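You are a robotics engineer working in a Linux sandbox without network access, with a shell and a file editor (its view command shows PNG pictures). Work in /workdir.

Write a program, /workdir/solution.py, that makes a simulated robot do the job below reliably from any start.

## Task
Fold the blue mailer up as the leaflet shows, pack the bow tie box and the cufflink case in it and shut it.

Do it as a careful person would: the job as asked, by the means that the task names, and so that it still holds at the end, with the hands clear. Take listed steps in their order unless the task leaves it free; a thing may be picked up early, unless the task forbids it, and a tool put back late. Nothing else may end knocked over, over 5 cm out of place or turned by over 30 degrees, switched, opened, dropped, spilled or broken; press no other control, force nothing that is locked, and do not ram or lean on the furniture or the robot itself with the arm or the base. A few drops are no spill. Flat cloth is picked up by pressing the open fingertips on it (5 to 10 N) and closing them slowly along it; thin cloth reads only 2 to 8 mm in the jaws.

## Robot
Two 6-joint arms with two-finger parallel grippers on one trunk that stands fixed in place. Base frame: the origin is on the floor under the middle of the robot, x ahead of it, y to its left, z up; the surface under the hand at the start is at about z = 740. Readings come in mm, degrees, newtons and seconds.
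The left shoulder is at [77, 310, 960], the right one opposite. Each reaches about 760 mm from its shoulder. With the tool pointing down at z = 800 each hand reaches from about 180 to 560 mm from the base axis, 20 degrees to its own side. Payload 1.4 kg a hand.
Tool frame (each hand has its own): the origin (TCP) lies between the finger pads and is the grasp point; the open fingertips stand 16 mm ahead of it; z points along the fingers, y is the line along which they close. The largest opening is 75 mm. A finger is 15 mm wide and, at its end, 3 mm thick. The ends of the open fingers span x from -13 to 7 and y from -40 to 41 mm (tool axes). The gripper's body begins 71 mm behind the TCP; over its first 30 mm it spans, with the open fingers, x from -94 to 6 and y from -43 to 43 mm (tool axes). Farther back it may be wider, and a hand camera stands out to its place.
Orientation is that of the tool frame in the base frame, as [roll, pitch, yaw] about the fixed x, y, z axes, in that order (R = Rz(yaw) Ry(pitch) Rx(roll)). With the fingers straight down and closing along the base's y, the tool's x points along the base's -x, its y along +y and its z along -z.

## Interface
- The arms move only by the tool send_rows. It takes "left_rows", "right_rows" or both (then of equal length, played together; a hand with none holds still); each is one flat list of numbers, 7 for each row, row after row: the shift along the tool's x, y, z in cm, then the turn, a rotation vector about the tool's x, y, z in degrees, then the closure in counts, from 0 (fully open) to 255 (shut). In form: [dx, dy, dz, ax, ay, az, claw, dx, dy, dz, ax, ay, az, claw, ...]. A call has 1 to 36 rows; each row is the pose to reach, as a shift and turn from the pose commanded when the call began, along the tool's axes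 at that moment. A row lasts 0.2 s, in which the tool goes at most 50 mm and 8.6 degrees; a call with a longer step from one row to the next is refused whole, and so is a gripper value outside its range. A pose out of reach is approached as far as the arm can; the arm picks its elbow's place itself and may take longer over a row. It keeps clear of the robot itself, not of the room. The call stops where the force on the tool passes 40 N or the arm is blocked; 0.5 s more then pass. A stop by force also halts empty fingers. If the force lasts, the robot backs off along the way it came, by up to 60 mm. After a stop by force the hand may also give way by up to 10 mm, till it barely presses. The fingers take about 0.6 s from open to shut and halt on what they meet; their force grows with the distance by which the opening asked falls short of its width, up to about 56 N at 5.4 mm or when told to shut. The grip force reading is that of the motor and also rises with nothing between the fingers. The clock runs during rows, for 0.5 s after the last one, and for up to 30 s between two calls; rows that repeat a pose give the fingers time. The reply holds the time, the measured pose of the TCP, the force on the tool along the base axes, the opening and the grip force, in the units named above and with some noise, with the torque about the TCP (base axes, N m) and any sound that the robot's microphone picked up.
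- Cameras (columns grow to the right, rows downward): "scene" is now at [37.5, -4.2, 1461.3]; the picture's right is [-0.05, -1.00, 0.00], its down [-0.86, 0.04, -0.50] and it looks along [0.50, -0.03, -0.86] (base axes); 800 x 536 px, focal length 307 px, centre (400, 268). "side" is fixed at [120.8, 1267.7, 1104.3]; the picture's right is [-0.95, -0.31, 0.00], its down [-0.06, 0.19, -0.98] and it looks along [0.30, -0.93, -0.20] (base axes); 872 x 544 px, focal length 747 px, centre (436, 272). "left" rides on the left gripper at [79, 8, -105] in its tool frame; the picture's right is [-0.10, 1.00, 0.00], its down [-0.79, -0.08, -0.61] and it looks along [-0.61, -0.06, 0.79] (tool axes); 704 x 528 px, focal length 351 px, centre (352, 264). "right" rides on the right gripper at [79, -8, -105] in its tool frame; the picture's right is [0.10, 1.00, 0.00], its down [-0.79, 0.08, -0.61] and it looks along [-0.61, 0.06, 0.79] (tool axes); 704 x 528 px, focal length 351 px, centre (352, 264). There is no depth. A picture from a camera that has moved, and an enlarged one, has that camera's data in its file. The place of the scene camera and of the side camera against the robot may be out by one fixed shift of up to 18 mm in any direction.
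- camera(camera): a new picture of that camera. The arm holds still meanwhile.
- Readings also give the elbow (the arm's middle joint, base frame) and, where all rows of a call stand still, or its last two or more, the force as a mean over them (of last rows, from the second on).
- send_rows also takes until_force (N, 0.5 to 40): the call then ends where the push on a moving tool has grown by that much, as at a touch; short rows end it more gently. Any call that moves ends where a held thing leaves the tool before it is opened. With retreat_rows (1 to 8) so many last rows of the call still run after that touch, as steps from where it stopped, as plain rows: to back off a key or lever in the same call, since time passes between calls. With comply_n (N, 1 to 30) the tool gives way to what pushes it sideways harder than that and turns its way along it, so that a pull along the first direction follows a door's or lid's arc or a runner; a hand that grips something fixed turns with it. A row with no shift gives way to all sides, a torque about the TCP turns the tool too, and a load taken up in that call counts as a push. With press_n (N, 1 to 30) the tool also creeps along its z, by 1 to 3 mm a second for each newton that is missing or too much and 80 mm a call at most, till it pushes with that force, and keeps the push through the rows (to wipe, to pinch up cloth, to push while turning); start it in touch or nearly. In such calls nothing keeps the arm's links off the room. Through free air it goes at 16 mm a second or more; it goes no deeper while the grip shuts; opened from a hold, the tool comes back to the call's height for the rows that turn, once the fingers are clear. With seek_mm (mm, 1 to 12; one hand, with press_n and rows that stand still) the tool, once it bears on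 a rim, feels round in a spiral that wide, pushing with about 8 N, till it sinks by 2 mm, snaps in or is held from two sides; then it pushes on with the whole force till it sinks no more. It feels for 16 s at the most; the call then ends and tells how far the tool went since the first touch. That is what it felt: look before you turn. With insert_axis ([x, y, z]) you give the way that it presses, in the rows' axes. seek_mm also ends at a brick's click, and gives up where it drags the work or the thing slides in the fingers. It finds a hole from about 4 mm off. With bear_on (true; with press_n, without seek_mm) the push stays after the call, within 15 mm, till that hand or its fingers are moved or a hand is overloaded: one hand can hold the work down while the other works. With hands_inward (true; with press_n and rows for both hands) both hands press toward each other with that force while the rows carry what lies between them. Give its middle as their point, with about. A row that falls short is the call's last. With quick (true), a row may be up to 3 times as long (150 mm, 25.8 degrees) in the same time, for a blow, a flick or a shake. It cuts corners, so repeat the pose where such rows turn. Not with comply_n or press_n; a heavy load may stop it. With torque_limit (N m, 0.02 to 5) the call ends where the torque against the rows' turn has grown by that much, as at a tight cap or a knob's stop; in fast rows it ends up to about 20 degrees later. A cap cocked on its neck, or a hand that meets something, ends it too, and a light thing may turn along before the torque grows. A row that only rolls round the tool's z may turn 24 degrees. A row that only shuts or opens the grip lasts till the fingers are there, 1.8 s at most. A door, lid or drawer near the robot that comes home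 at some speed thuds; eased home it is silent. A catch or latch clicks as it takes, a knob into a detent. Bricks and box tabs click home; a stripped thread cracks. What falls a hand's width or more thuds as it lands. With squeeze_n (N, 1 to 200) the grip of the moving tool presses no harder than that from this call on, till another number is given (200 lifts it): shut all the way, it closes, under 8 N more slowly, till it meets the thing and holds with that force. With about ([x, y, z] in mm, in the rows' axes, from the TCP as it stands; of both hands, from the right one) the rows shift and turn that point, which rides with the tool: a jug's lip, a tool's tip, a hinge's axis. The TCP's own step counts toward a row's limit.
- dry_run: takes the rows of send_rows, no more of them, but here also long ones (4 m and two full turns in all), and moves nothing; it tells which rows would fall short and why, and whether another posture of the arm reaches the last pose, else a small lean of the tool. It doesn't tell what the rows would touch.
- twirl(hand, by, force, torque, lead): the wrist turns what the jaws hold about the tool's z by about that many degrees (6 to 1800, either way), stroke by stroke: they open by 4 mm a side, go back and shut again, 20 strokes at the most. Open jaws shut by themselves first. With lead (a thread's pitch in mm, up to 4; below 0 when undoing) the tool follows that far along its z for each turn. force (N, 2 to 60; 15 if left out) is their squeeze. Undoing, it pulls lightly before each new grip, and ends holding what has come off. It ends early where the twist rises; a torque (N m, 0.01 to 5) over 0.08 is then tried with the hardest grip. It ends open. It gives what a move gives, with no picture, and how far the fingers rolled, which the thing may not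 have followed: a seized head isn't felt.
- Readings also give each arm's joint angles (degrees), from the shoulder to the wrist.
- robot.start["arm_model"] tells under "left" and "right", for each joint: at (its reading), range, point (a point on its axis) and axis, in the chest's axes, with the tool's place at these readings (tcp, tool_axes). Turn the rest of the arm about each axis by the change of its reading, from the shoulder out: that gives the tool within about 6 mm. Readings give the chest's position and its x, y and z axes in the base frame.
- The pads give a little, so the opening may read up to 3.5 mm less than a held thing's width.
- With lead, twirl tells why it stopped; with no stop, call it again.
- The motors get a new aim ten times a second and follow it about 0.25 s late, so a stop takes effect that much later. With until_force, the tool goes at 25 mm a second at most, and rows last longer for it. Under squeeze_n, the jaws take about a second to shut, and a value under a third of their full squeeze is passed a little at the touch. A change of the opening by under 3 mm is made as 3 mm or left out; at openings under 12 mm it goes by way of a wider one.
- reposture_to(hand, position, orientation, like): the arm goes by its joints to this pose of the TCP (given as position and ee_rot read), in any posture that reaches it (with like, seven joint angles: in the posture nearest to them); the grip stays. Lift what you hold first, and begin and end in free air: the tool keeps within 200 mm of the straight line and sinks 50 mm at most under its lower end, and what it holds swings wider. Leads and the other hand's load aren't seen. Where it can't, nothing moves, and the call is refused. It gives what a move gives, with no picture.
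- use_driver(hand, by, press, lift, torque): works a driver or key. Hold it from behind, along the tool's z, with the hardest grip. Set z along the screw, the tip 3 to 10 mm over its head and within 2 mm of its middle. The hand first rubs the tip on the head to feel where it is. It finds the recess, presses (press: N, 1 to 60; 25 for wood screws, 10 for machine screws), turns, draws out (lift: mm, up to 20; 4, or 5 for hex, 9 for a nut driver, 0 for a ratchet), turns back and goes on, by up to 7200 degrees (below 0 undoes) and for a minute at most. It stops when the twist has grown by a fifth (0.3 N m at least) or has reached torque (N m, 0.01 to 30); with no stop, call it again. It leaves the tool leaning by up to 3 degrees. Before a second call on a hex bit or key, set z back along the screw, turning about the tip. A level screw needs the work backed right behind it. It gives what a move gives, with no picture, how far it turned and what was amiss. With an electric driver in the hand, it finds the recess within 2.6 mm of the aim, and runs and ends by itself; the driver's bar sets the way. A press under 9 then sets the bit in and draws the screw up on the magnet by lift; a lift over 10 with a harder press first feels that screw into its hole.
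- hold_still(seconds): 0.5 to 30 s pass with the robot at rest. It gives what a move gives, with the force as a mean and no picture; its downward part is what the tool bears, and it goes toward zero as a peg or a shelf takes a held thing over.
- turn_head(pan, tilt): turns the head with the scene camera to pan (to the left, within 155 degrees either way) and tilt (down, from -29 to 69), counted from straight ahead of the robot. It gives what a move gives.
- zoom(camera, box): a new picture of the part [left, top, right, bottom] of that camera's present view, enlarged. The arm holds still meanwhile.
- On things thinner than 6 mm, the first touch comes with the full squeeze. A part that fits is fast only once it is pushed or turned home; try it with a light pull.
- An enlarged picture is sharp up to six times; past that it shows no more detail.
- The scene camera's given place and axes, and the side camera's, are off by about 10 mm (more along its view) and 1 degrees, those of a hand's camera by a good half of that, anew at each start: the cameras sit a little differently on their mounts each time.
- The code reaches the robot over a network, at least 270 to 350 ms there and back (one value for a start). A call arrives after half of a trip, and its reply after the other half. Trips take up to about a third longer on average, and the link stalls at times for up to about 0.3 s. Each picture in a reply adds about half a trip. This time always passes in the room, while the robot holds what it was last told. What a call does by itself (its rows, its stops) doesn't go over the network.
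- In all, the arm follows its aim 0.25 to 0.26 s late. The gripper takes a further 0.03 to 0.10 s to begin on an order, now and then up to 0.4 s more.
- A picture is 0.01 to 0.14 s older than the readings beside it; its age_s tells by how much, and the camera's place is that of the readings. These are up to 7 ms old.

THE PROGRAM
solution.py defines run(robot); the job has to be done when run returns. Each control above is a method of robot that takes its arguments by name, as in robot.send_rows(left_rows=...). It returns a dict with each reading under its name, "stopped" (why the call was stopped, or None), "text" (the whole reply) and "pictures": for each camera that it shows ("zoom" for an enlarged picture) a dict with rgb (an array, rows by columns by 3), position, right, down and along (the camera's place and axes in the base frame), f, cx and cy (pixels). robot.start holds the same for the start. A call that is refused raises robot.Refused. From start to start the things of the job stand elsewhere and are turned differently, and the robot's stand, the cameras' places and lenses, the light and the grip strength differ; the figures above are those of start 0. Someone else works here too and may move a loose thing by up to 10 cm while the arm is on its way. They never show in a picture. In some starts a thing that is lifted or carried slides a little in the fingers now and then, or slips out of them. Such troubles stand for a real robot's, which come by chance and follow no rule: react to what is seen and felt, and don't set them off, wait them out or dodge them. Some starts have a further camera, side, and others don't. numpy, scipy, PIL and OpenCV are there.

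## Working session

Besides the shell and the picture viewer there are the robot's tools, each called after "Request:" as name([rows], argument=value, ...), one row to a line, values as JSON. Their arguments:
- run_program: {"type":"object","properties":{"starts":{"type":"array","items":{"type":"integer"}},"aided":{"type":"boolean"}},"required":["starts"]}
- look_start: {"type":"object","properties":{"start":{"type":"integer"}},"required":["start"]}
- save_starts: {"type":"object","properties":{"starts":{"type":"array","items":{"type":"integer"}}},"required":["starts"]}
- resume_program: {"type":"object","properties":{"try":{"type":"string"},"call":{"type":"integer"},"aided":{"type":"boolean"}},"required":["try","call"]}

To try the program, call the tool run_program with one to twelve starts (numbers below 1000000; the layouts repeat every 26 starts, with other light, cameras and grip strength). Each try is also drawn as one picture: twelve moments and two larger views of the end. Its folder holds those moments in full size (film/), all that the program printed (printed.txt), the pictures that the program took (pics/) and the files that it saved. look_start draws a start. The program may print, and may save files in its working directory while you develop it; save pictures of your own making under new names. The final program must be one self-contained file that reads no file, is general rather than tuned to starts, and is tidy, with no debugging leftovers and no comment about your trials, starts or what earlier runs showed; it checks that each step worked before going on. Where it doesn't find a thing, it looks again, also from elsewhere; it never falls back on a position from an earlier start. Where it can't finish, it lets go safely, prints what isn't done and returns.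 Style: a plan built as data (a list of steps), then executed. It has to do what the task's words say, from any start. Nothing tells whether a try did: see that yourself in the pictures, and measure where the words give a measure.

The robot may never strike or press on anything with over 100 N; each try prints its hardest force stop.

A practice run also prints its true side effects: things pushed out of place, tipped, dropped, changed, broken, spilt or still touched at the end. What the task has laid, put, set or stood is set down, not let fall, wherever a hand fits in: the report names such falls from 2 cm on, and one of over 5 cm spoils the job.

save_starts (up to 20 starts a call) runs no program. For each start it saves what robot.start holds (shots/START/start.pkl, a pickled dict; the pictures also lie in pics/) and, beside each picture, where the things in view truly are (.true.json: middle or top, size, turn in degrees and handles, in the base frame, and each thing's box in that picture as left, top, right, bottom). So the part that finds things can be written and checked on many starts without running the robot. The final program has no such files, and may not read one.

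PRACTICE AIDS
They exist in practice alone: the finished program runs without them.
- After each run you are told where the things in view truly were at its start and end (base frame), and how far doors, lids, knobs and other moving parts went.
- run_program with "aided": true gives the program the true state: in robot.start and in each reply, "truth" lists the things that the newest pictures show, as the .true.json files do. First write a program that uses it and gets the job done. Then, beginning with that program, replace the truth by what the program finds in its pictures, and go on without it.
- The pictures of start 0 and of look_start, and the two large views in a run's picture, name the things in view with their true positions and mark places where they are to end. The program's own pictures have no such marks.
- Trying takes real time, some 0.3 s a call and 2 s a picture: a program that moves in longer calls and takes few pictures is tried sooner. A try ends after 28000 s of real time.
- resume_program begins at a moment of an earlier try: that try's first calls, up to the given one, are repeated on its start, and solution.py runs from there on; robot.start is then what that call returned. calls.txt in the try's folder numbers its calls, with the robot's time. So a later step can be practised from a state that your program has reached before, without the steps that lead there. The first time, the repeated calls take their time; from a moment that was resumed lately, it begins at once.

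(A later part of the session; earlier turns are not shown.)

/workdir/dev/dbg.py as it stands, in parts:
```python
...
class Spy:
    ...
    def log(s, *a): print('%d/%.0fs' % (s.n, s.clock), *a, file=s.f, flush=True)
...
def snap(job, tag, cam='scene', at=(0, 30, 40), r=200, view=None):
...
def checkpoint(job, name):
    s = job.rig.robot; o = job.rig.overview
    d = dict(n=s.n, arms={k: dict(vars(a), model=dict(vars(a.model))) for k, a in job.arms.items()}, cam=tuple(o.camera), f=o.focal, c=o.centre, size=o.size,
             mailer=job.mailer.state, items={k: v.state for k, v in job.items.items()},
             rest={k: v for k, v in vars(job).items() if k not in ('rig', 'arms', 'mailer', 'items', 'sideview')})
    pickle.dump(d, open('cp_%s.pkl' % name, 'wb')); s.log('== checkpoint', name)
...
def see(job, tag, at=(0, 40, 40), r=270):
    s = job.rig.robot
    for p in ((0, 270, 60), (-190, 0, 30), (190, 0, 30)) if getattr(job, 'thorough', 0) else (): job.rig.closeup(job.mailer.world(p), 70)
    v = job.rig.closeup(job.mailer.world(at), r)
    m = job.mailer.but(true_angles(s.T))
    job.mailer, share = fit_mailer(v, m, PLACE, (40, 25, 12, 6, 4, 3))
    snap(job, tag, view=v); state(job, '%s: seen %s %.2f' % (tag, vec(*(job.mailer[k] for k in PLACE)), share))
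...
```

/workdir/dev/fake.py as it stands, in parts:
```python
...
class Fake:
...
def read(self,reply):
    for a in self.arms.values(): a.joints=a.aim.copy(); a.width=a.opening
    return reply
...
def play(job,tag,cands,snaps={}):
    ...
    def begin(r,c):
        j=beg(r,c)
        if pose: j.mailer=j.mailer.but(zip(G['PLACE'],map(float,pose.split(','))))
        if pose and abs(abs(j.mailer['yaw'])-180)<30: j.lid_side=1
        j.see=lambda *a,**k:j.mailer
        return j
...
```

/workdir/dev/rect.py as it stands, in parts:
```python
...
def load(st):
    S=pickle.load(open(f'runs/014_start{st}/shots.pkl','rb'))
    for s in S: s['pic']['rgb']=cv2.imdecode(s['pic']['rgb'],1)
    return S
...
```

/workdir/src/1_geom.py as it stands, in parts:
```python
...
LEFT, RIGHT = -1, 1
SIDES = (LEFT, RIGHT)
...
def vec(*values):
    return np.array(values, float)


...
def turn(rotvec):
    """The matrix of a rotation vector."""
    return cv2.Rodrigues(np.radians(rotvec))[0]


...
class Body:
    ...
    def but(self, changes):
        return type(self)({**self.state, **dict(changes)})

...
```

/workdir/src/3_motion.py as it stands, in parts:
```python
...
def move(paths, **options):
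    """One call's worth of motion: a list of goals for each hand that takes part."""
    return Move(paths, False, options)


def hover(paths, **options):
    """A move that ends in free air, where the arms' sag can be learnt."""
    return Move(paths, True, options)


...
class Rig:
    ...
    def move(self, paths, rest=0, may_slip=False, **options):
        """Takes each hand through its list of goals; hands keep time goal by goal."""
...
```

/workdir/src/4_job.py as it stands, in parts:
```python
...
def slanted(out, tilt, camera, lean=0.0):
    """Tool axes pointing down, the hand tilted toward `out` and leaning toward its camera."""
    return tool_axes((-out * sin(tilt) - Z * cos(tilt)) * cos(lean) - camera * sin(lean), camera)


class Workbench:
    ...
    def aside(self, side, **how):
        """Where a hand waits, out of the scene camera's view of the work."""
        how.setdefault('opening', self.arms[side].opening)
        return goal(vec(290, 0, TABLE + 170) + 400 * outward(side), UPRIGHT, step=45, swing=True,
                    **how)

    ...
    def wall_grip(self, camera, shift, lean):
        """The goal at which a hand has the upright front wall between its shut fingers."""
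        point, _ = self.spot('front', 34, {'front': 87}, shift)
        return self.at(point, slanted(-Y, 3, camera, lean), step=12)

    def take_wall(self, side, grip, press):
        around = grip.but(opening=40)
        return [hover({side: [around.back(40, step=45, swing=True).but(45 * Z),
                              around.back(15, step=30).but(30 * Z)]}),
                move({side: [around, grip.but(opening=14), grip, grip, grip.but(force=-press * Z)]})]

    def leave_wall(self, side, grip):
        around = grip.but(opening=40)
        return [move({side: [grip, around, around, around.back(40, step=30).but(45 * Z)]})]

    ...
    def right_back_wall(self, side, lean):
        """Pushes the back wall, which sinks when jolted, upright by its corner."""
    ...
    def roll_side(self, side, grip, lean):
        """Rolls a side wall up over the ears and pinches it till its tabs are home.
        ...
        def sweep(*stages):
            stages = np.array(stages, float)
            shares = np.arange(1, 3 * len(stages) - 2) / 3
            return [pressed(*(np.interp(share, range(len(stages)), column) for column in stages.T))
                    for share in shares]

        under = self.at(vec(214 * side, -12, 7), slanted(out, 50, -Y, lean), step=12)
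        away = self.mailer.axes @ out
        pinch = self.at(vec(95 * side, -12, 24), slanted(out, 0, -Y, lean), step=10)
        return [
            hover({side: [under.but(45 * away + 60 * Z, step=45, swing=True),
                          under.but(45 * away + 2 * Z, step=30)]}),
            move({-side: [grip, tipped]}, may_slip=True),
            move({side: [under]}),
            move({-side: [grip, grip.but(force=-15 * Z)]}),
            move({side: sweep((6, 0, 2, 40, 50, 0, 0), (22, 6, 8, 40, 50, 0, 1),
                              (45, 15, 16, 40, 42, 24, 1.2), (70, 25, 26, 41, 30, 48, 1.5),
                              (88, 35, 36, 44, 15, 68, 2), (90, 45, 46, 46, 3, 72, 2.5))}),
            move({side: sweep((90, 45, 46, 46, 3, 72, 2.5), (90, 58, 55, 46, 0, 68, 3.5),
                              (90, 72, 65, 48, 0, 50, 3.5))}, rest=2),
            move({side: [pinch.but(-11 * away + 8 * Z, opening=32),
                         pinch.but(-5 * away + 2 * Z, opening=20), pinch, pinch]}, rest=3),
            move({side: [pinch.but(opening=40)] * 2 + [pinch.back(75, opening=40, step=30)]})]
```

```bash
cd /workdir && cat dev/dbg.py dev/mk.py dev/show.sh dev/fake.py dev/v.py
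```

```text
# ================================================================ development only
import pickle, base64, time
np.set_printoptions(precision=1, suppress=True, linewidth=200)
class Spy:
    def __init__(s, robot, n=0):
        s.r = robot; s.start = robot.start; s.Refused = robot.Refused; s.n = n; s.f = open('log.txt', 'w'); s.T = {}; s.now = {}; s.snaps = []; s.clock = 0; s.note(robot.start); s.views = []
    def log(s, *a): print('%d/%.0fs' % (s.n, s.clock), *a, file=s.f, flush=True)
    def note(s, r):
        s.clock = r.get('clock', s.clock)
        if r.get('truth'):
            s.now = {t['name'].replace('blue mailer', '').strip(): t for t in r['truth']}; s.T.update(s.now)
        for l in r['text'].split('\n'):
            if l and ':' not in l[:45] and 'taken' not in l and 'times' not in l and 'joints allow' not in l or l.startswith(('stop', 'sound', 'heard')): s.log('   !!', l[:200])
    def __getattr__(s, name):
        def call(**k):
            r = getattr(s.r, name)(**k); s.n += 1; s.note(r); return r
        return call
def short(k): return ''.join(w[0] if w != 'lid' else 'L' for w in k.split())
def state(job, tag, *sides):
    s = job.rig.robot; m = job.mailer
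    t = ' '.join('%s=%.0f' % (short(k), v['now']) for k, v in sorted(s.now.items()) if abs(v.get('now', 0)) > .5)
    T = s.now.get('')
    if T: t += ' M%s y%.0f t%s' % (T['centre'], T['yaw'], T['tilt'])
    for side in sides:
        a = job.arms[side]; t = '%s tip%s F%s w%.1f ' % (a.name[0], m.local(a.tip), a.push @ m.axes, a.width) + t
    s.log(tag, t)
def snap(job, tag, cam='scene', at=(0, 30, 40), r=200, view=None):
    s = job.rig.robot; p = job.mailer.world(at)
    if view is not None: v = view
    elif cam == 'scene': v = job.rig.closeup(p, r)
    elif cam == 'side':
        c = View(s.camera(camera='side')['pictures']['side']) if not hasattr(job, 'sideview') else job.sideview; job.sideview = c
        h = vec(1.3, .87) * r * c.focal / np.linalg.norm(p - c.camera.place); m = np.clip(c.project(p), h, c.size - h)
        v = View(s.zoom(camera='side', box=[int(x) for x in (*(m - h), *(m + h))])['pictures']['zoom'])
    else: v = View(s.camera(camera=cam)['pictures'][cam])
    im = cv2.resize(v.rgb[:, :, ::-1], (540, 360), interpolation=cv2.INTER_AREA); im = ((im / 255.) ** 0.7 * 255).astype(np.uint8)
    cv2.putText(im, tag, (5, 22), 0, 0.7, (0, 255, 255), 2); s.snaps.append(im)
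    L = s.snaps + [0 * im] * (-len(s.snaps) % 3)
    cv2.imwrite('snaps.png', np.vstack([np.hstack(L[i:i + 3]) for i in range(0, len(L), 3)]))
    if cam == 'scene': keep(job, tag, v)
    return v
def keep(job, tag, v):
    s = job.rig.robot
    s.views.append(dict(tag=tag, n=s.n, png=cv2.imencode('.png', v.rgb)[1], f=v.focal, cx=v.centre[0] + .5, cy=v.centre[1] + .5, cam=tuple(v.camera), mailer=dict(job.mailer.state), truth=dict(s.now)))
    pickle.dump(s.views, open('views.pkl', 'wb'))
def checkpoint(job, name):
    s = job.rig.robot; o = job.rig.overview
    d = dict(n=s.n, arms={k: dict(vars(a), model=dict(vars(a.model))) for k, a in job.arms.items()}, cam=tuple(o.camera), f=o.focal, c=o.centre, size=o.size,
             mailer=job.mailer.state, items={k: v.state for k, v in job.items.items()},
             rest={k: v for k, v in vars(job).items() if k not in ('rig', 'arms', 'mailer', 'items', 'sideview')})
    pickle.dump(d, open('cp_%s.pkl' % name, 'wb')); s.log('== checkpoint', name)
def play(job, tag, candidates, snaps={}):
    for i, moves in enumerate(candidates):
        if job.rig.can_play(moves): break
    else: job.rig.robot.log('NONE FEASIBLE', tag); print('NONE FEASIBLE', tag)
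    for k, m in enumerate(moves):
        job.rig.play(m)
        if not m.free: state(job, '%s(%d).%d' % (tag, i, k), *m.paths)
        if k in snaps: snap(job, '%s.%d' % (tag, k), *snaps[k])
def true_angles(T):
    out = {}
    for k, v in T.items():
        if 'now' not in v: continue
        w = k.split(); s = {'left': LEFT, 'right': RIGHT}.get(w[0]); n = ' '.join(w[1:] if s else w)
        n = {'front wall': 'front', 'back wall': 'back', 'tuck flap': 'tuck', 'lid wing': 'wing', 'outer wall': 'outer', 'wall top': 'top', 'inner wall': 'inner'}.get(n, n)
        out[(n, s) if s else n] = v['now']
    return out
def see(job, tag, at=(0, 40, 40), r=270):
    s = job.rig.robot
    for p in ((0, 270, 60), (-190, 0, 30), (190, 0, 30)) if getattr(job, 'thorough', 0) else (): job.rig.closeup(job.mailer.world(p), 70)
    v = job.rig.closeup(job.mailer.world(at), r)
    m = job.mailer.but(true_angles(s.T))
    job.mailer, share = fit_mailer(v, m, PLACE, (40, 25, 12, 6, 4, 3))
    snap(job, tag, view=v); state(job, '%s: seen %s %.2f' % (tag, vec(*(job.mailer[k] for k in PLACE)), share))
def begin(robot, cls):
    d = pickle.loads(base64.b64decode(RESUME)) if RESUME else None
    spy = Spy(robot, d['n'] if d else 0)
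    if d and 'left_joint angles' not in robot.start: spy.start = spy.hold_still(seconds=0.5)
    job = cls(spy)
    if d:
        for k, a in job.arms.items():
            m = d['arms'][k].pop('model'); vars(a).update(d['arms'][k]); vars(a.model).update(m)
        job.rig.overview = View(dict(rgb=np.zeros((d['size'][1], d['size'][0], 3), np.uint8), f=d['f'], cx=d['c'][0] + .5, cy=d['c'][1] + .5), Camera(*d['cam']))
        job.mailer = Mailer(d['mailer']); job.items = {k: Body(v) for k, v in d['items'].items()}; vars(job).update(d['rest'])
    return job
import sys,glob,base64,pickle
src=''.join(open(f).read() for f in sorted(glob.glob('src/*.py')))
if len(sys.argv)>1:
    cp=''
    if len(sys.argv)>2:
        run,name=sys.argv[2].split(':'); f=glob.glob(f'runs/{run}*/cp_{name}.pkl')[0]; raw=open(f,'rb').read(); cp=base64.b64encode(raw).decode()
        print('resume',f.split('/')[1],pickle.loads(raw)['n'])
    src+=open('dev/dbg.py').read()+f'RESUME = {cp!r}\n'+open(sys.argv[1]).read()
compile(src,'solution.py','exec'); open('solution.py','w').write(src)
n=${1:-$(ls runs | tail -1 | cut -c1-3)}
rm -f view/s.png; for d in runs/${n}*; do echo $d; cat $d/log.txt; cp $d/snaps.png view/s.png 2>/dev/null; tail -4 $d/printed.txt | cut -c1-300; done
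"""offline reach check: python3 dev/fake.py  (runs solution.py's run() with an ideal arm; env POSE=x,y,yaw overrides)"""
import sys,os,pickle,traceback,numpy as np
G={}; exec(compile(open('solution.py').read(),'solution.py','exec'),G)
class Fake:
    class Refused(Exception): pass
    def __init__(s):
        s.start=pickle.load(open('shots/4/start.pkl','rb')); s.t=0
    def __getattr__(s,n):
        def call(**k):
            rows=k.get('left_rows') or k.get('right_rows') or []; s.t+=len(rows)/7*.2+.85
            return dict(s.start,stopped=None,text='',clock=s.t)
        return call
def read(self,reply):
    for a in self.arms.values(): a.joints=a.aim.copy(); a.width=a.opening
    return reply
G['Rig'].read=read
G['see']=G['snap']=lambda *a,**k:None; G['checkpoint']=lambda *a:None
worst={}
sol=G['Arm'].solve
def solve(self,tip,axes):
    j=self.model.joints(tip,axes)
    if j is None:
        fr=[f for f in traceback.extract_stack() if f.filename=='solution.py' and f.name not in('move','hover','rows_needed','between','<genexpr>','<listcomp>')]
        lo,hi=G['JOINT_MIN'].copy(),G['JOINT_MAX'].copy(); G['JOINT_MIN'][:]=-999; G['JOINT_MAX'][:]=999
        j=self.model.joints(tip,axes); G['JOINT_MIN'][:]=lo; G['JOINT_MAX'][:]=hi
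        key=(fr[-1].name,fr[-1].lineno,self.name)
        if key not in worst: worst[key]=1; print('UNREACHABLE',key,tip.round(),axes[:,2].round(2),None if j is None else j.round())
        return self.aim if j is None else j
    return j
G['Arm'].solve=solve
pl=G['play']
def play(job,tag,cands,snaps={}):
    cands=list(cands); ok=[int(job.rig.can_play(m)) for m in cands]
    if not all(ok): print('  ',tag,ok)
    if not any(ok):
        for k,m in enumerate(cands[0]):
            for s,p in m.paths.items():
                for i,g in enumerate(p):
                    if not G['clears_stand'](g): print('     stand',k,s,i,g.tip.round())
    pl(job,tag,cands,snaps)
G['play']=play
beg=G['begin']
for pose in sys.argv[1:] or ['']:
    def begin(r,c):
        j=beg(r,c)
        if pose: j.mailer=j.mailer.but(zip(G['PLACE'],map(float,pose.split(','))))
        if pose and abs(abs(j.mailer['yaw'])-180)<30: j.lid_side=1
        j.see=lambda *a,**k:j.mailer
        return j
    G['begin']=begin; worst.clear(); r=Fake(); os.chdir('/tmp'); G['run'](r); os.chdir('/workdir'); print(pose,'ok, sim time %.0f'%r.t)
import sys,glob,pickle,cv2,numpy as np
v=pickle.load(open(glob.glob(f'runs/{sys.argv[1]}*/views.pkl')[0],'rb'))
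ims=[((cv2.imdecode(v[int(i)]['png'],1)[:,:,::-1]/255.)**.65*255).astype(np.uint8) for i in sys.argv[2:]]
cv2.imwrite('view/a.png',np.hstack([cv2.resize(i,(900,600)) for i in ims]))
```

```bash
cd /workdir && sh dev/show.sh
```

```text
runs/037_start4
92/231s front(0).1 r tip[ 66.2 -33.4  19.9] F[ 1.3  2.4 -1. ] w0.0 bw=76 fw=87 lbe=-20 lfe=-1 rbe=-20 rfe=147 M[422.0, -11.0, 742.0] y-89 t0
93/234s front(0).2 r tip[164.4   4.3  73.9] F[-1.  -1.2 -2.3] w0.0 bw=76 fw=87 lbe=-20 lfe=-1 rbe=-20 rfe=87 M[422.0, -11.0, 742.0] y-89 t0
96/247s back(0).1 r tip[66.2 32.2 24.9] F[ 1.4 -3.3  2.2] w0.0 bw=76 fw=87 lfe=-1 L=-1 rbe=141 rfe=87 M[422.0, -11.0, 742.0] y-89 t0
97/250s back(0).2 r tip[166.4  -2.8  73.8] F[-0.6  2.5 -2.6] w0.0 bw=76 fw=87 lbe=-20 lfe=-1 rbe=83 rfe=87 M[422.0, -11.0, 742.0] y-89 t0
100/256s ears: seen [423.3   1.3 -88.6] 0.81 lbe=-20 lfe=-1 rbe=83 rfe=87 M[422.0, -11.0, 741.0] y-89 t0
105/278s front(0).1 l tip[-65.2 -34.2  19. ] F[-1.3  1.6  1.4] w0.0 bw=76 fw=87 lbe=-20 lfe=149 rbe=83 rfe=86 M[425.0, -11.0, 742.0] y-89 t0
106/281s front(0).2 l tip[-162.5    2.8   72.6] F[ 1.5  0.5 -4.5] w0.0 bw=76 fw=87 lbe=-20 lfe=88 rbe=83 rfe=86 M[425.0, -11.0, 742.0] y-89 t0
109/293s back(0).1 l tip[-65.   30.4  23.3] F[-1.8 -3.2  2. ] w0.0 bw=79 fw=87 lbe=140 lfe=88 rbe=82 rfe=86 M[425.0, -11.0, 742.0] y-89 t0
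110/296s back(0).2 l tip[-164.4   -1.9   72.8] F[ 0.5  4.1 -2.4] w0.0 bw=79 fw=87 lbe=82 lfe=88 rbe=82 rfe=86 M[425.0, -11.0, 742.0] y-89 t0
113/302s ears: seen [425.8   0.8 -88.8] 0.79 lbe=82 lfe=88 rbe=82 rfe=86 M[425.0, -11.0, 741.0] y-89 t0
113/302s == checkpoint ears
115/311s take(0).1 r tip[ 51.5 -62.1  33.4] F[ 0.3  1.8 18. ] w2.1 bw=78 fw=87 lbe=82 lfe=88 L=-1 rbe=82 rfe=86 M[427.0, -11.0, 742.0] y-89 t0
117/317s right(0).1 l tip[-87.8  63.8  45. ] F[-1.6  4.  -1.8] w0.0 bw=92 fw=90 lbe=82 lfe=88 L=-1 rbe=82 rfe=86 M[426.0, -11.0, 745.0] y-89 t3
120/320s right(0).2 l tip[-177.2   77.7   61.5] F[ 1.4 -2.7  0.8] w0.0 bw=90 fw=87 lbe=82 lfe=88 rbe=82 rfe=86 M[427.0, -11.0, 742.0] y-89 t0
122/324s roll(0).1 r tip[ 54.1 -60.8  38.9] F[-3.1  3.5 -1.6] w2.1 bw=90 fw=87 lfe=88 L=-1 rbe=82 rfe=86 row=4 M[426.0, -11.0, 749.0] y-89 t4
123/326s roll(0).2 l tip[-222.3  -10.5    6.1] F[-6.5 -0.1  3.2] w0.0 bw=89 fw=87 lbe=82 lfe=88 low=1 rbe=82 rfe=86 row=4 M[427.0, -14.0, 748.0] y-89 t4
124/327s roll(0).3 r tip[ 53.7 -62.5  33.4] F[ 3.  -3.4 18.4] w2.1 bw=89 fw=87 lbe=82 lfe=88 liw=3 low=7 lwt=4 rbe=82 rfe=86 row=1 M[426.0, -14.0, 742.0] y-89 t0
125/333s roll(0).4 l tip[-89.1 -11.5  70.4] F[-3.7 -2.   1.9] w72.3 bw=85 fw=87 lbe=90 lfe=90 liw=11 low=90 lwt=83 rbe=82 rfe=86 row=1 M[426.0, -14.0, 741.0] y-89 t0
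126/335s roll(0).5 l tip[-87.3 -10.7  35. ] F[1.1 0.6 4.1] w50.4 bw=86 fw=87 lbe=90 lfe=90 liw=44 low=90 lwt=98 rbe=82 rfe=86 row=1 M[426.0, -14.0, 741.0] y-89 t0
128/338s roll(0).6 l tip[-89.8  -9.4  35. ] F[ 0.1 -0.3  8.2] w18.0 bw=86 fw=87 lbe=89 lfe=89 liw=76 low=89 lwt=89 rbe=82 rfe=86 row=1 M[427.0, -14.0, 741.0] y-89 t0
130/341s roll(0).7 l tip[-94.2 -42.7  91.9] F[ 2.8  4.  -1.4] w39.9 bw=86 fw=87 lbe=85 lfe=88 liw=42 low=56 lwt=59 rbe=82 rfe=86 row=1 M[427.0, -14.0, 742.0] y-89 t0
133/347s roll: seen [427.8  -1.4 -88.9] 0.68 lbe=83 lfe=88 liw=40 low=50 lwt=54 rbe=82 rfe=86 row=1 M[427.0, -13.0, 741.0] y-89 t0
133/347s == checkpoint left
```

View /workdir/view/s.png

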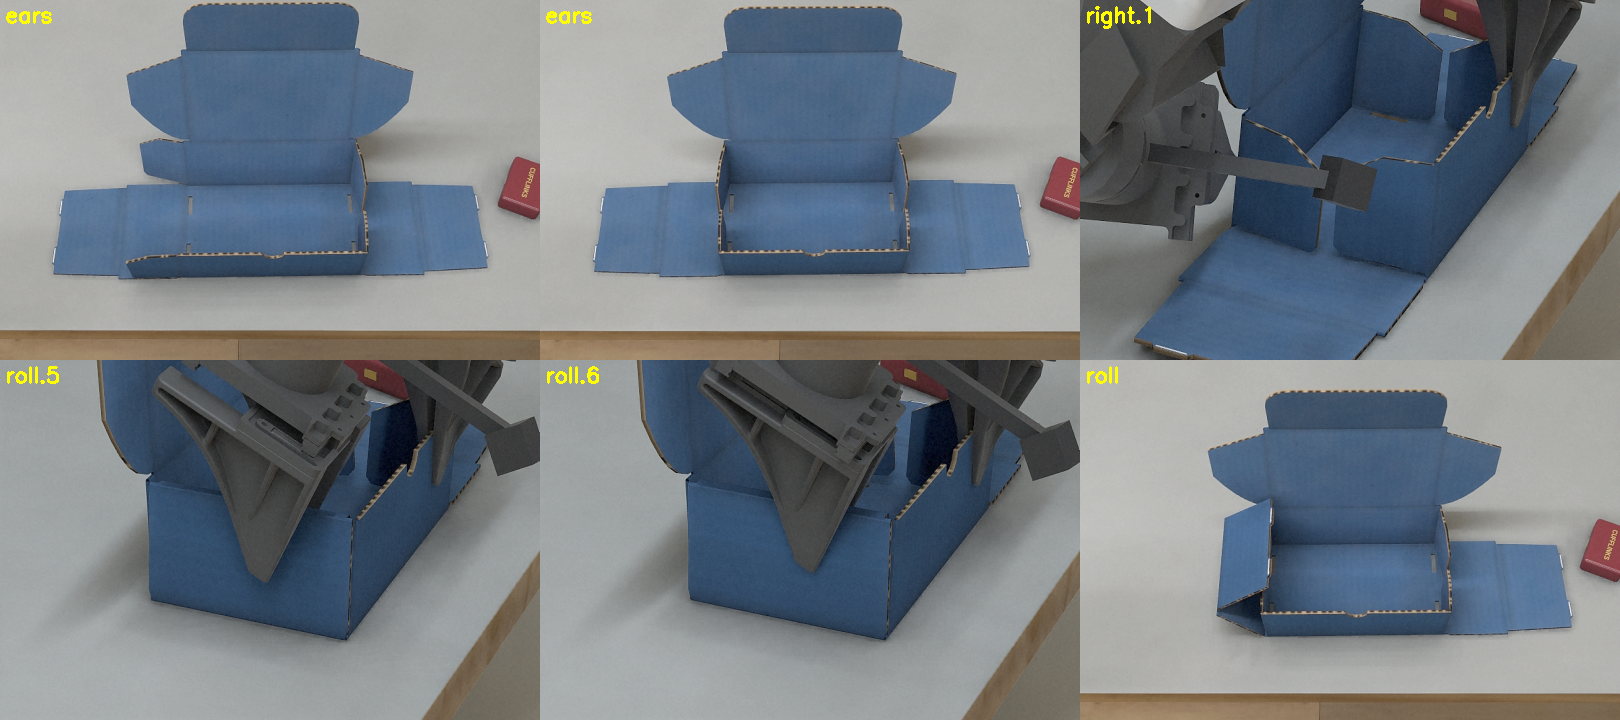

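```bash
cd /workdir && python3 - <<'E'
import re
s=open('src/4_job.py').read()
s=s.replace("""pinch = self.at(vec(95 * side, -12, 24), slanted(out, 0, -Y, lean), step=10)""","""pinch = self.at(vec(95 * side, -12, 13), slanted(out, 0, -Y, lean), step=10)""")
s=s.replace("""(90, 58, 55, 46, 0, 68, 3.5),
                              (90, 72, 65, 48, 0, 50, 3.5))}, rest=2),
            move({side: [pinch.but(-11 * away + 8 * Z, opening=32),
                         pinch.but(-5 * away + 2 * Z, opening=20), pinch, pinch]}, rest=3),""","""(90, 58, 55, 48, 0, 68, 3),
                              (90, 75, 62, 54, 0, 56, 3), (90, 88, 68, 58, 0, 44, 3))}, rest=2),
            move({side: [pinch.but(-9 * away, opening=30), pinch.but(-5 * away, opening=20),
                         pinch, pinch]}, rest=3),""")
open('src/4_job.py','w').write(s)
E
cat > dev/x.py <<'E'
def run(robot):
    j=begin(robot,Workbench); log=j.rig.robot.log
    def away(): j.rig.play(hover({s:[j.aside(s)] for s in SIDES}))
    for side in (LEFT,RIGHT):
        grip=j.wall_grip(-side*X,-50*side*X,30)
        play(j,'take',[j.take_wall(-side,grip,15)])
        at=('side',(side*90,0,50),110)
        if side==LEFT: play(j,'right',[j.right_back_wall(side,l) for l in (0,6,12)])
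        play(j,'roll',[j.roll_side(side,grip,l) for l in (25,20,15)],{5:at,6:at})
        j.rig.play(*j.leave_wall(-side,grip))
        away(); see(j,'roll',r=230); checkpoint(j,'side%d'%side)
E
python3 dev/mk.py dev/x.py 037:ears && python3 dev/fake.py ''
```

```text
resume 037_start4 113
 ok, sim time 73
```

Request:
resume_program(try="037_start4", call=113, aided=true)

```text
start 4: the program ran to its end; ended at 384 s after 34 calls; force stops 0; side effects: none; picture: runs/038_start4/film.png
truly, at the start (base frame, mm): blue mailer middle [447.0, 2.0, 741.0], turned 38.0 degrees; bow tie box middle [533.0, 450.0, 749.0], turned 56.0 degrees; blue mailer inside top [444.0, 5.0, 743.0], turned 38.0 degrees; cufflink case middle [506.0, -296.0, 751.0], turned 116.0 degrees; blue mailer tuck flap middle [282.0, 217.0, 741.0], turned to -0.0 degrees (shut 90.0, open 0.0); blue mailer right lid wing middle [423.0, 216.0, 741.0], turned to 0.0 degrees (shut 90.0, open 0.0); blue mailer left front ear middle [406.0, -144.0, 741.0], turned to -0.0 degrees (shut 90.0, open 0.0); blue mailer left inner wall middle [284.0, -123.0, 741.0], turned to -0.0 degrees (shut 90.0, open 0.0); blue mailer lid middle [335.0, 148.0, 741.0], turned to -0.0 degrees (shut 90.0, open 0.0)
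truly, at the end (base frame, mm): blue mailer middle [429.0, -10.0, 741.0], turned -88.0 degrees; bow tie box middle [533.0, 450.0, 749.0], turned 56.0 degrees; blue mailer inside top [433.0, -10.0, 743.0], turned -88.0 degrees; cufflink case middle [473.0, -305.0, 751.0], turned 156.0 degrees; blue mailer left wall top middle [426.0, 85.0, 809.0], turned to 79.7 degrees (shut 90.0, open 0.0); blue mailer left lid wing middle [494.0, 104.0, 866.0], turned to 0.3 degrees (shut 90.0, open 0.0); blue mailer left front ear middle [392.0, 84.0, 775.0], turned to 89.5 degrees (shut 90.0, open 0.0); blue mailer right wall top middle [432.0, -105.0, 809.0], turned to 77.4 degrees (shut 90.0, open 0.0); blue mailer right front ear middle [398.0, -106.0, 775.0], turned to 89.5 degrees (shut 90.0, open 0.0); blue mailer left outer wall middle [426.0, 89.0, 775.0], turned to 89.6 degrees (shut 90.0, open 0.0); blue mailer right lid wing middle [500.0, -120.0, 866.0], turned to 0.1 degrees (shut 90.0, open 0.0); blue mailer right outer wall middle [432.0, -108.0, 775.0], turned to 89.7 degrees (shut 90.0, open 0.0); blue mailer left inner wall middle [426.0, 81.0, 777.0], turned to 99.6 degrees (shut 90.0, open 0.0); blue mailer right inner wall middle [431.0, -101.0, 777.0], turned to 101.8 degrees (shut 90.0, open 0.0); blue mailer left back ear middle [461.0, 86.0, 775.0], turned to 89.5 degrees (shut 90.0, open 0.0); blue mailer front wall middle [368.0, -12.0, 775.0], turned to 87.6 degrees (shut 90.0, open 0.0)
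truly, parts that move: blue mailer tuck flap turns from 90 (shut) to 0 (open) degrees: -0 at the start, -0 to 15.3 on the way, 15.3 at the end; blue mailer right lid wing turns from 90 (shut) to 0 (open) degrees: 0 at the start, 0 to 0.1 on the way, 0.1 at the end; blue mailer left front ear turns from 90 (shut) to 0 (open) degrees: -0 at the start, -0.7 to 149.2 on the way, 89.5 at the end; blue mailer left inner wall turns from 90 (shut) to 0 (open) degrees: -0 at the start, -0 to 107.7 on the way, 99.6 at the end; blue mailer lid turns from 90 (shut) to 0 (open) degrees: -0 at the start, -0.9 to -0 on the way, -0.7 at the end; blue mailer right inner wall turns from 90 (shut) to 0 (open) degrees: -0 at the start, -0 to 107.6 on the way, 101.8 at the end; blue mailer left wall top turns from 90 (shut) to 0 (open) degrees: -0 at the start, -0 to 98.5 on the way, 79.7 at the end; blue mailer right wall top turns from 90 (shut) to 0 (open) degrees: 0 at the start, 0 to 98.1 on the way, 77.4 at the end
```

```bash
cd /workdir && sh dev/show.sh
```

```text
runs/038_start4
115/310s take(0).1 r tip[ 50.7 -62.   33.4] F[ 0.7  0.5 17.8] w2.1 bw=78 fw=87 lbe=82 lfe=88 L=-1 rbe=82 rfe=86 M[427.0, -11.0, 741.0] y-89 t0
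117/317s right(0).1 l tip[-88.2  63.4  44.6] F[-1.   7.3 -2.9] w0.0 bw=92 fw=90 lbe=82 lfe=88 L=-1 rbe=82 rfe=86 M[426.0, -10.0, 745.0] y-89 t3
118/319s right(0).2 l tip[-177.4   77.2   60.5] F[ 2.2 -2.6  0. ] w0.0 bw=89 fw=87 lbe=82 lfe=88 rbe=82 rfe=86 M[427.0, -10.0, 742.0] y-89 t0
120/323s roll(0).1 r tip[ 53.6 -60.5  39.5] F[-2.2  4.  -1.2] w2.1 bw=89 fw=87 lfe=88 L=-1 rbe=82 rfe=86 row=4 M[426.0, -12.0, 749.0] y-89 t4
121/324s roll(0).2 l tip[-222.7   -9.9    5.9] F[-6.8 -0.7  0.8] w0.0 bw=89 fw=87 lbe=82 lfe=88 low=1 rbe=82 rfe=86 row=4 M[427.0, -14.0, 748.0] y-89 t4
122/326s roll(0).3 r tip[ 54.5 -63.1  33.3] F[ 6.8 -5.7 17.7] w2.1 bw=89 fw=87 lbe=82 lfe=88 liw=3 low=6 lwt=3 rbe=82 rfe=86 row=1 M[426.0, -15.0, 742.0] y-89 t0
123/332s roll(0).4 l tip[-89.  -10.4  70.3] F[-3.5 -3.1  3. ] w72.3 bw=85 fw=88 lbe=90 lfe=90 liw=11 low=90 lwt=82 L=-1 rbe=82 rfe=86 row=1 M[426.0, -15.0, 741.0] y-89 t0
124/335s roll(0).5 l tip[-91.7 -10.1  15.9] F[1.8 0.1 3.2] w44.4 bw=86 fw=88 lbe=90 lfe=90 liw=62 low=90 lwt=98 rbe=82 rfe=86 row=1 M[426.0, -15.0, 741.0] y-89 t0
127/338s roll(0).6 l tip[-93.5  -9.2  16. ] F[1.7 1.9 0.1] w8.4 bw=86 fw=88 lbe=90 lfe=90 liw=108 low=90 lwt=72 rbe=82 rfe=86 row=1 M[427.0, -14.0, 741.0] y-89 t0
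129/341s roll(0).7 l tip[-93.7 -42.9  79.8] F[ 2.7  3.8 -1. ] w40.5 bw=86 fw=88 lbe=90 lfe=90 liw=102 low=90 lwt=78 rbe=82 rfe=86 row=1 M[427.0, -14.0, 742.0] y-89 t0
132/347s roll: seen [427.8  -2.  -89. ] 0.69 lbe=90 lfe=90 liw=101 low=90 lwt=78 rbe=82 rfe=86 row=1 M[427.0, -14.0, 741.0] y-89 t0
132/347s == checkpoint side-1
134/355s take(0).1 l tip[-52.4 -62.7  31.3] F[-0.2  2.2 18.4] w2.1 bw=86 fw=87 lbe=90 lfe=90 liw=101 low=90 lwt=78 L=-1 rbe=82 rfe=86 M[429.0, -14.0, 742.0] y-89 t0
136/360s roll(0).1 l tip[-55.  -59.6  37.2] F[ 2.4  3.4 -2.3] w2.1 bw=86 fw=87 lbe=90 lfe=90 liw=100 low=90 lwt=79 rfe=86 M[429.0, -14.0, 749.0] y-89 t4
137/361s roll(0).2 r tip[224.5  -9.9   6.9] F[ 6.1  0.5 -0.4] w0.0 bw=86 fw=87 lbe=90 lfe=90 liw=100 low=90 lwt=79 rbe=82 rfe=86 row=1 M[430.0, -12.0, 749.0] y-89 t4
138/363s roll(0).3 l tip[-57.  -62.9  31.5] F[-5.8 -4.1 16. ] w2.1 bw=86 fw=88 lbe=90 lfe=90 liw=100 low=90 lwt=79 rbe=82 rfe=86 riw=4 row=7 rwt=4 M[428.0, -9.0, 742.0] y-88 t0
139/368s roll(0).4 r tip[ 89.5 -12.2  70.3] F[ 2.8 -2.4  1.2] w72.3 fw=88 lbe=90 lfe=90 liw=100 low=90 lwt=79 rbe=90 rfe=90 riw=11 row=90 rwt=83 M[428.0, -9.0, 741.0] y-88 t0
140/371s roll(0).5 r tip[ 91.2 -10.8  14.6] F[-1.5 -1.   3.3] w44.4 bw=86 fw=88 lbe=90 lfe=90 liw=100 low=90 lwt=80 rbe=90 rfe=90 riw=62 row=90 rwt=98 M[428.0, -9.0, 742.0] y-88 t0
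142/374s roll(0).6 r tip[94.1 -9.9 14.9] F[-3.2  3.7  0.1] w8.7 bw=86 fw=88 lbe=90 lfe=90 liw=100 low=90 lwt=80 rbe=90 rfe=90 riw=108 row=90 rwt=72 M[429.0, -10.0, 742.0] y-88 t0
144/377s roll(0).7 r tip[ 93.8 -43.8  80.7] F[-1.4  4.8 -1.5] w39.6 fw=88 lbe=90 lfe=90 liw=100 low=90 lwt=80 rbe=90 rfe=90 riw=102 row=90 rwt=77 M[429.0, -10.0, 742.0] y-88 t0
147/383s roll: seen [430.    1.9 -87.9] 0.76 lbe=90 lfe=90 liw=100 low=90 lwt=80 rbe=90 rfe=90 riw=102 row=90 rwt=77 M[429.0, -10.0, 741.0] y-88 t0
147/383s == checkpoint side1
```

View /workdir/view/s.png

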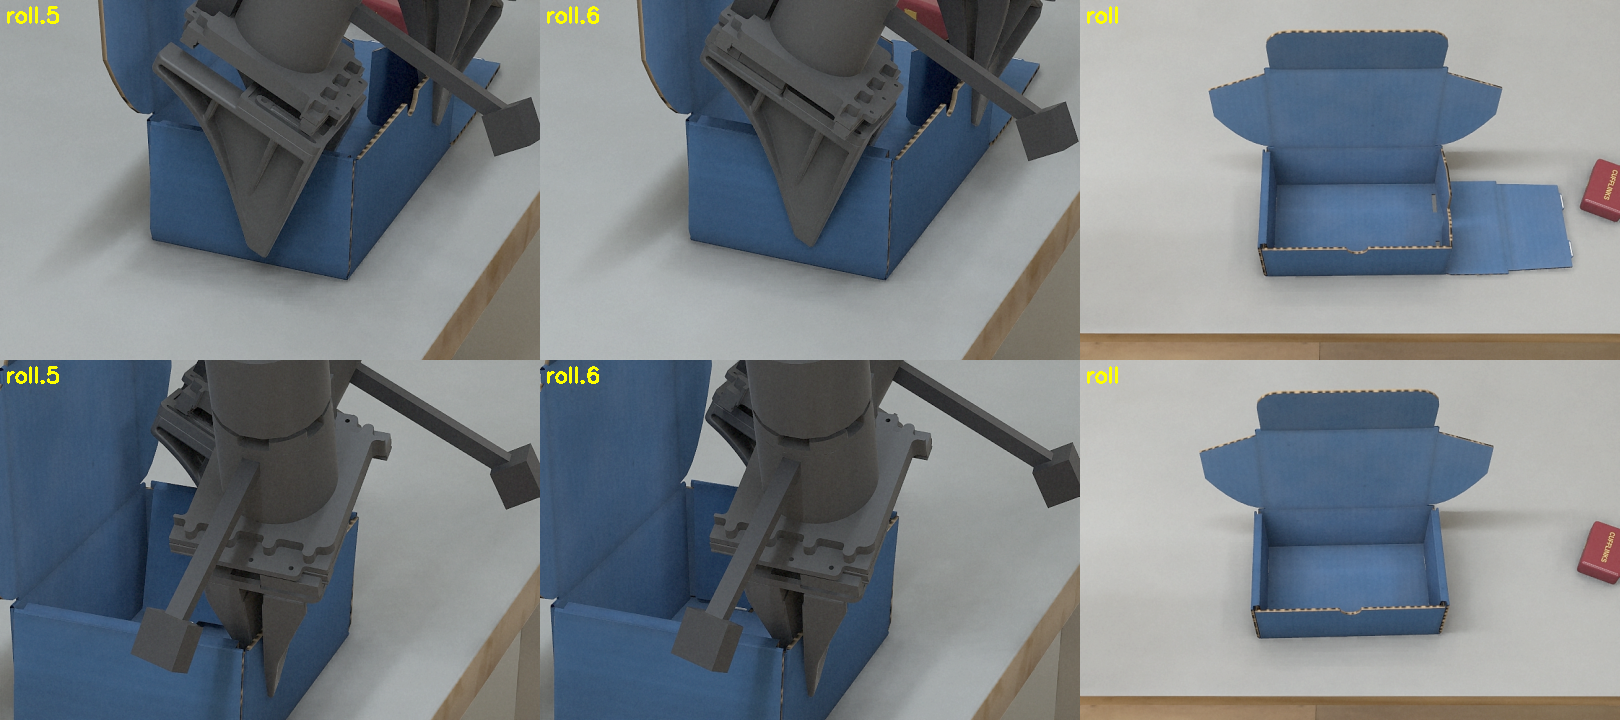

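```bash
cd /workdir && ls runs/038_start4 && tail -25 runs/038_start4/calls.txt | cut -c1-260; python3 - <<'E'
import pickle
d=pickle.load(open('/workdir/shots/4/start.pkl','rb')); print(d.keys()); print(d['text'])
E
ls start0 start0/pics
```

```text
calls.txt
cp_side-1.pkl
cp_side1.pkl
film
film.png
log.txt
pics
printed.txt
snaps.png
solution.py
views.pkl
123 331.7 s send_rows
124 334.7 s send_rows
125 335.1 s camera
126 335.6 s zoom
127 338.1 s send_rows
128 338.5 s zoom
129 340.8 s send_rows
130 343.2 s send_rows
131 346.8 s send_rows
132 347.2 s zoom
133 351.5 s send_rows
134 354.9 s send_rows
135 358.0 s send_rows
136 359.7 s send_rows
137 361.4 s send_rows
138 363.1 s send_rows
139 368.4 s send_rows
140 371.4 s send_rows
141 371.8 s zoom
142 374.2 s send_rows
143 374.6 s zoom
144 376.9 s send_rows
145 379.3 s send_rows
146 383.0 s send_rows
147 383.3 s zoom
dict_keys(['stopped', 'text', 'clock', 'left_position', 'left_ee_rot', 'left_force', 'left_wrist_torque', 'left_grip_width', 'left_grasp_force', 'left_joint angles', 'left_elbow', 'right_position', 'right_ee_rot', 'right_force', 'right_wrist_torque', 'right_grip_width', 'right_grasp_force', 'right_joint angles', 'right_elbow', 'chest position', 'chest axes', 'head pan, tilt', 'pictures', 'arm_model'])
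clock: 0.0
left_position: [310.4, 540.2, 953.2]
left_ee_rot: [179.0, 0.2, -179.8]
left_force: [0.6, -0.4, 0.2]
left_wrist_torque: [0.04, 0.04, 0.0]
left_grip_width: 75.0
left_grasp_force: 0.0
left_joint angles: [-38.9, 23.4, 0.0, 82.3, 73.5, 90.7, -38.7]
left_elbow: [157.0, 378.0, 1202.1]
right_position: [342.6, -505.1, 951.9]
right_ee_rot: [-179.0, 0.4, 179.7]
right_force: [-0.7, -0.7, 0.1]
right_wrist_torque: [-0.03, 0.01, 0.01]
right_grip_width: 75.0
right_grasp_force: 0.0
right_joint angles: [-31.9, 24.7, 0.0, 80.8, 73.7, 90.7, -31.5]
right_elbow: [170.8, -368.9, 1200.0]
chest position: [0.1, 0.1, 960.0]
chest axes: [[1.0, -0.0002, 0.0], [0.0002, 1.0, 0.0], [0.0, 0.0, 1.0]]
head pan, tilt: [-1.6, 58.5]
start0:
pics

start0/pics:
000_left.json
000_left.png
000_right.json
000_right.png
000_scene.json
000_scene.png
000_side.json
000_side.png
```

```bash
cd /workdir && python3 - <<'E'
s=open('dev/dbg.py').read()
s=s.replace("""        for l in r['text'].split('\\n'):
""","""        for k in r:
            if not k.startswith(('left_', 'right_', 'chest', 'head pan')) and k not in ('stopped', 'text', 'clock', 'pictures', 'arm_model', 'truth'): s.log('   KEY', k, str(r[k])[:150])
        s.last = r
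        for l in r['text'].split('\\n'):
""")
open('dev/dbg.py','w').write(s)
E
cat > dev/x.py <<'E'
def run(robot):
    j=begin(robot,Workbench); log=j.rig.robot.log
    def away(): j.rig.play(hover({s:[j.aside(s)] for s in SIDES}))
    side=LEFT
    on=j.at(vec(93*side,-8,71),slanted(side*X,0,-Y,20)@turn(0*Z),step=8)
    at=('side',(side*90,0,60),50)
    snap(j,'before',*at)
    play(j,'press',[[hover({side:[on.but(70*Z,step=45,swing=True),on.but(10*Z,step=30)]}),move({side:[on,on.but(force=-8*Z)]},rest=3),move({side:[on.but(force=-16*Z)]},rest=3),
       move({side:[on.but(force=-26*Z)]},rest=3),move({side:[on,on.but(30*Z)]})]],{3:at,4:at})
    log(j.rig.robot.last['text'])
    away(); see(j,'roll',r=230)
E
python3 dev/mk.py dev/x.py 038:side1 && python3 dev/fake.py ''
```

```text
resume 038_start4 147
 ok, sim time 14
```

Request:
resume_program(try="038_start4", call=147, aided=true)

```text
start 4: the program ran to its end; ended at 400 s after 11 calls; force stops 0; side effects: none; picture: runs/039_start4/film.png
truly, at the start (base frame, mm): blue mailer middle [447.0, 2.0, 741.0], turned 38.0 degrees; bow tie box middle [533.0, 450.0, 749.0], turned 56.0 degrees; blue mailer inside top [444.0, 5.0, 743.0], turned 38.0 degrees; cufflink case middle [506.0, -296.0, 751.0], turned 116.0 degrees; blue mailer tuck flap middle [282.0, 217.0, 741.0], turned to -0.0 degrees (shut 90.0, open 0.0); blue mailer right lid wing middle [423.0, 216.0, 741.0], turned to 0.0 degrees (shut 90.0, open 0.0); blue mailer left front ear middle [406.0, -144.0, 741.0], turned to -0.0 degrees (shut 90.0, open 0.0); blue mailer left inner wall middle [284.0, -123.0, 741.0], turned to -0.0 degrees (shut 90.0, open 0.0); blue mailer lid middle [335.0, 148.0, 741.0], turned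 to -0.0 degrees (shut 90.0, open 0.0)
truly, at the end (base frame, mm): blue mailer middle [429.0, -10.0, 741.0], turned -88.0 degrees; bow tie box middle [533.0, 450.0, 749.0], turned 56.0 degrees; blue mailer inside top [433.0, -10.0, 743.0], turned -88.0 degrees; cufflink case middle [473.0, -305.0, 751.0], turned 156.0 degrees; blue mailer left wall top middle [426.0, 85.0, 808.0], turned to 93.1 degrees (shut 90.0, open 0.0); blue mailer left lid wing middle [490.0, 104.0, 866.0], turned to 0.3 degrees (shut 90.0, open 0.0); blue mailer left front ear middle [392.0, 84.0, 775.0], turned to 89.5 degrees (shut 90.0, open 0.0); blue mailer right wall top middle [432.0, -105.0, 809.0], turned to 78.4 degrees (shut 90.0, open 0.0); blue mailer right front ear middle [398.0, -106.0, 775.0], turned to 89.5 degrees (shut 90.0, open 0.0); blue mailer left outer wall middle [426.0, 89.0, 775.0], turned to 89.6 degrees (shut 90.0, open 0.0); blue mailer right lid wing middle [497.0, -120.0, 866.0], turned to 0.1 degrees (shut 90.0, open 0.0); blue mailer right outer wall middle [432.0, -108.0, 775.0], turned to 89.7 degrees (shut 90.0, open 0.0); blue mailer left inner wall middle [426.0, 81.0, 775.0], turned to 86.3 degrees (shut 90.0, open 0.0); blue mailer right inner wall middle [431.0, -101.0, 777.0], turned to 100.9 degrees (shut 90.0, open 0.0); blue mailer left back ear middle [460.0, 86.0, 775.0], turned to 89.5 degrees (shut 90.0, open 0.0); blue mailer front wall middle [368.0, -12.0, 775.0], turned to 87.7 degrees (shut 90.0, open 0.0)
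truly, parts that move: blue mailer tuck flap turns from 90 (shut) to 0 (open) degrees: -0 at the start, -0 to 15.3 on the way, 15.3 at the end; blue mailer right lid wing turns from 90 (shut) to 0 (open) degrees: 0 at the start, 0 to 0.1 on the way, 0.1 at the end; blue mailer left front ear turns from 90 (shut) to 0 (open) degrees: -0 at the start, -0 to 90 on the way, 89.5 at the end; blue mailer left inner wall turns from 90 (shut) to 0 (open) degrees: -0 at the start, -0 to 107.7 on the way, 86.3 at the end; blue mailer lid turns from 90 (shut) to 0 (open) degrees: -0 at the start, -0.9 to -0 on the way, -0.6 at the end; blue mailer right inner wall turns from 90 (shut) to 0 (open) degrees: -0 at the start, -0 to 107.6 on the way, 100.9 at the end; blue mailer left wall top turns from 90 (shut) to 0 (open) degrees: -0 at the start, -0 to 98.5 on the way, 93.1 at the end; blue mailer right wall top turns from 90 (shut) to 0 (open) degrees: -0 at the start, -0 to 98.1 on the way, 78.4 at the end
```

```bash
cd /workdir && sh dev/show.sh
```

```text
runs/039_start4
147/383s    KEY 3.46 times; it has an f, cx and cy of its own 
148/383s    KEY taken 
149/383s    KEY 10.67 times; it has an f, cx and cy of its own 
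150/388s    KEY left joints allow a turn about the tool's z of [150.0, -80.0]
151/390s    KEY left joints allow a turn about the tool's z of [150.0, -80.0]
151/390s    KEY heard click, click
151/390s    !! heard: click, click
151/390s press(0).1 l tip[-92.6  -8.1  71.8] F[-1.  -1.3 10.3] w0.0 bw=87 fw=88 lbe=90 lfe=90 liw=98 low=90 lwt=82 L=-1 riw=101 rwt=78 tf=15 M[429.0, -10.0, 741.0] y-88 t0
152/392s    KEY left joints allow a turn about the tool's z of [150.0, -80.0]
152/392s press(0).2 l tip[-91.2  -9.8  69.2] F[-1.6 -1.9 18.4] w0.0 bw=87 fw=88 lbe=90 lfe=90 liw=86 low=90 lwt=94 L=-1 riw=101 rwt=78 tf=15 M[429.0, -10.0, 741.0] y-88 t0
153/394s    KEY left joints allow a turn about the tool's z of [160.0, -80.0]
153/394s press(0).3 l tip[-93.9 -12.8  63.3] F[ 0.4  0.2 27.6] w0.0 bw=87 fw=88 lbe=90 lfe=90 liw=86 low=90 lwt=94 L=-1 riw=101 rwt=78 tf=15 M[429.0, -10.0, 741.0] y-88 t0
154/394s    KEY 10.67 times; it has an f, cx and cy of its own 
155/396s    KEY left joints allow a turn about the tool's z of [150.0, -80.0]
155/396s press(0).4 l tip[-92.1  -6.7  99.6] F[-0.5 -0.2 -1.9] w0.0 bw=88 fw=88 lbe=90 lfe=90 liw=86 low=90 lwt=93 L=-1 riw=101 rwt=78 tf=15 M[429.0, -10.0, 741.0] y-88 t0
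156/396s    KEY 10.67 times; it has an f, cx and cy of its own 
156/396s 10.67 times; it has an f, cx and cy of its own
157/400s    KEY left joints allow a turn about the tool's z of [100.0, -150.0]
157/400s    KEY right joints allow a turn about the tool's z of [140.0, -100.0]
158/400s    KEY 3.46 times; it has an f, cx and cy of its own 
158/400s roll: seen [430.2   2.  -87.9] 0.72 lbe=90 lfe=90 liw=86 low=90 lwt=93 rbe=90 rfe=90 riw=101 row=90 rwt=78 M[429.0, -10.0, 741.0] y-88 t0
```

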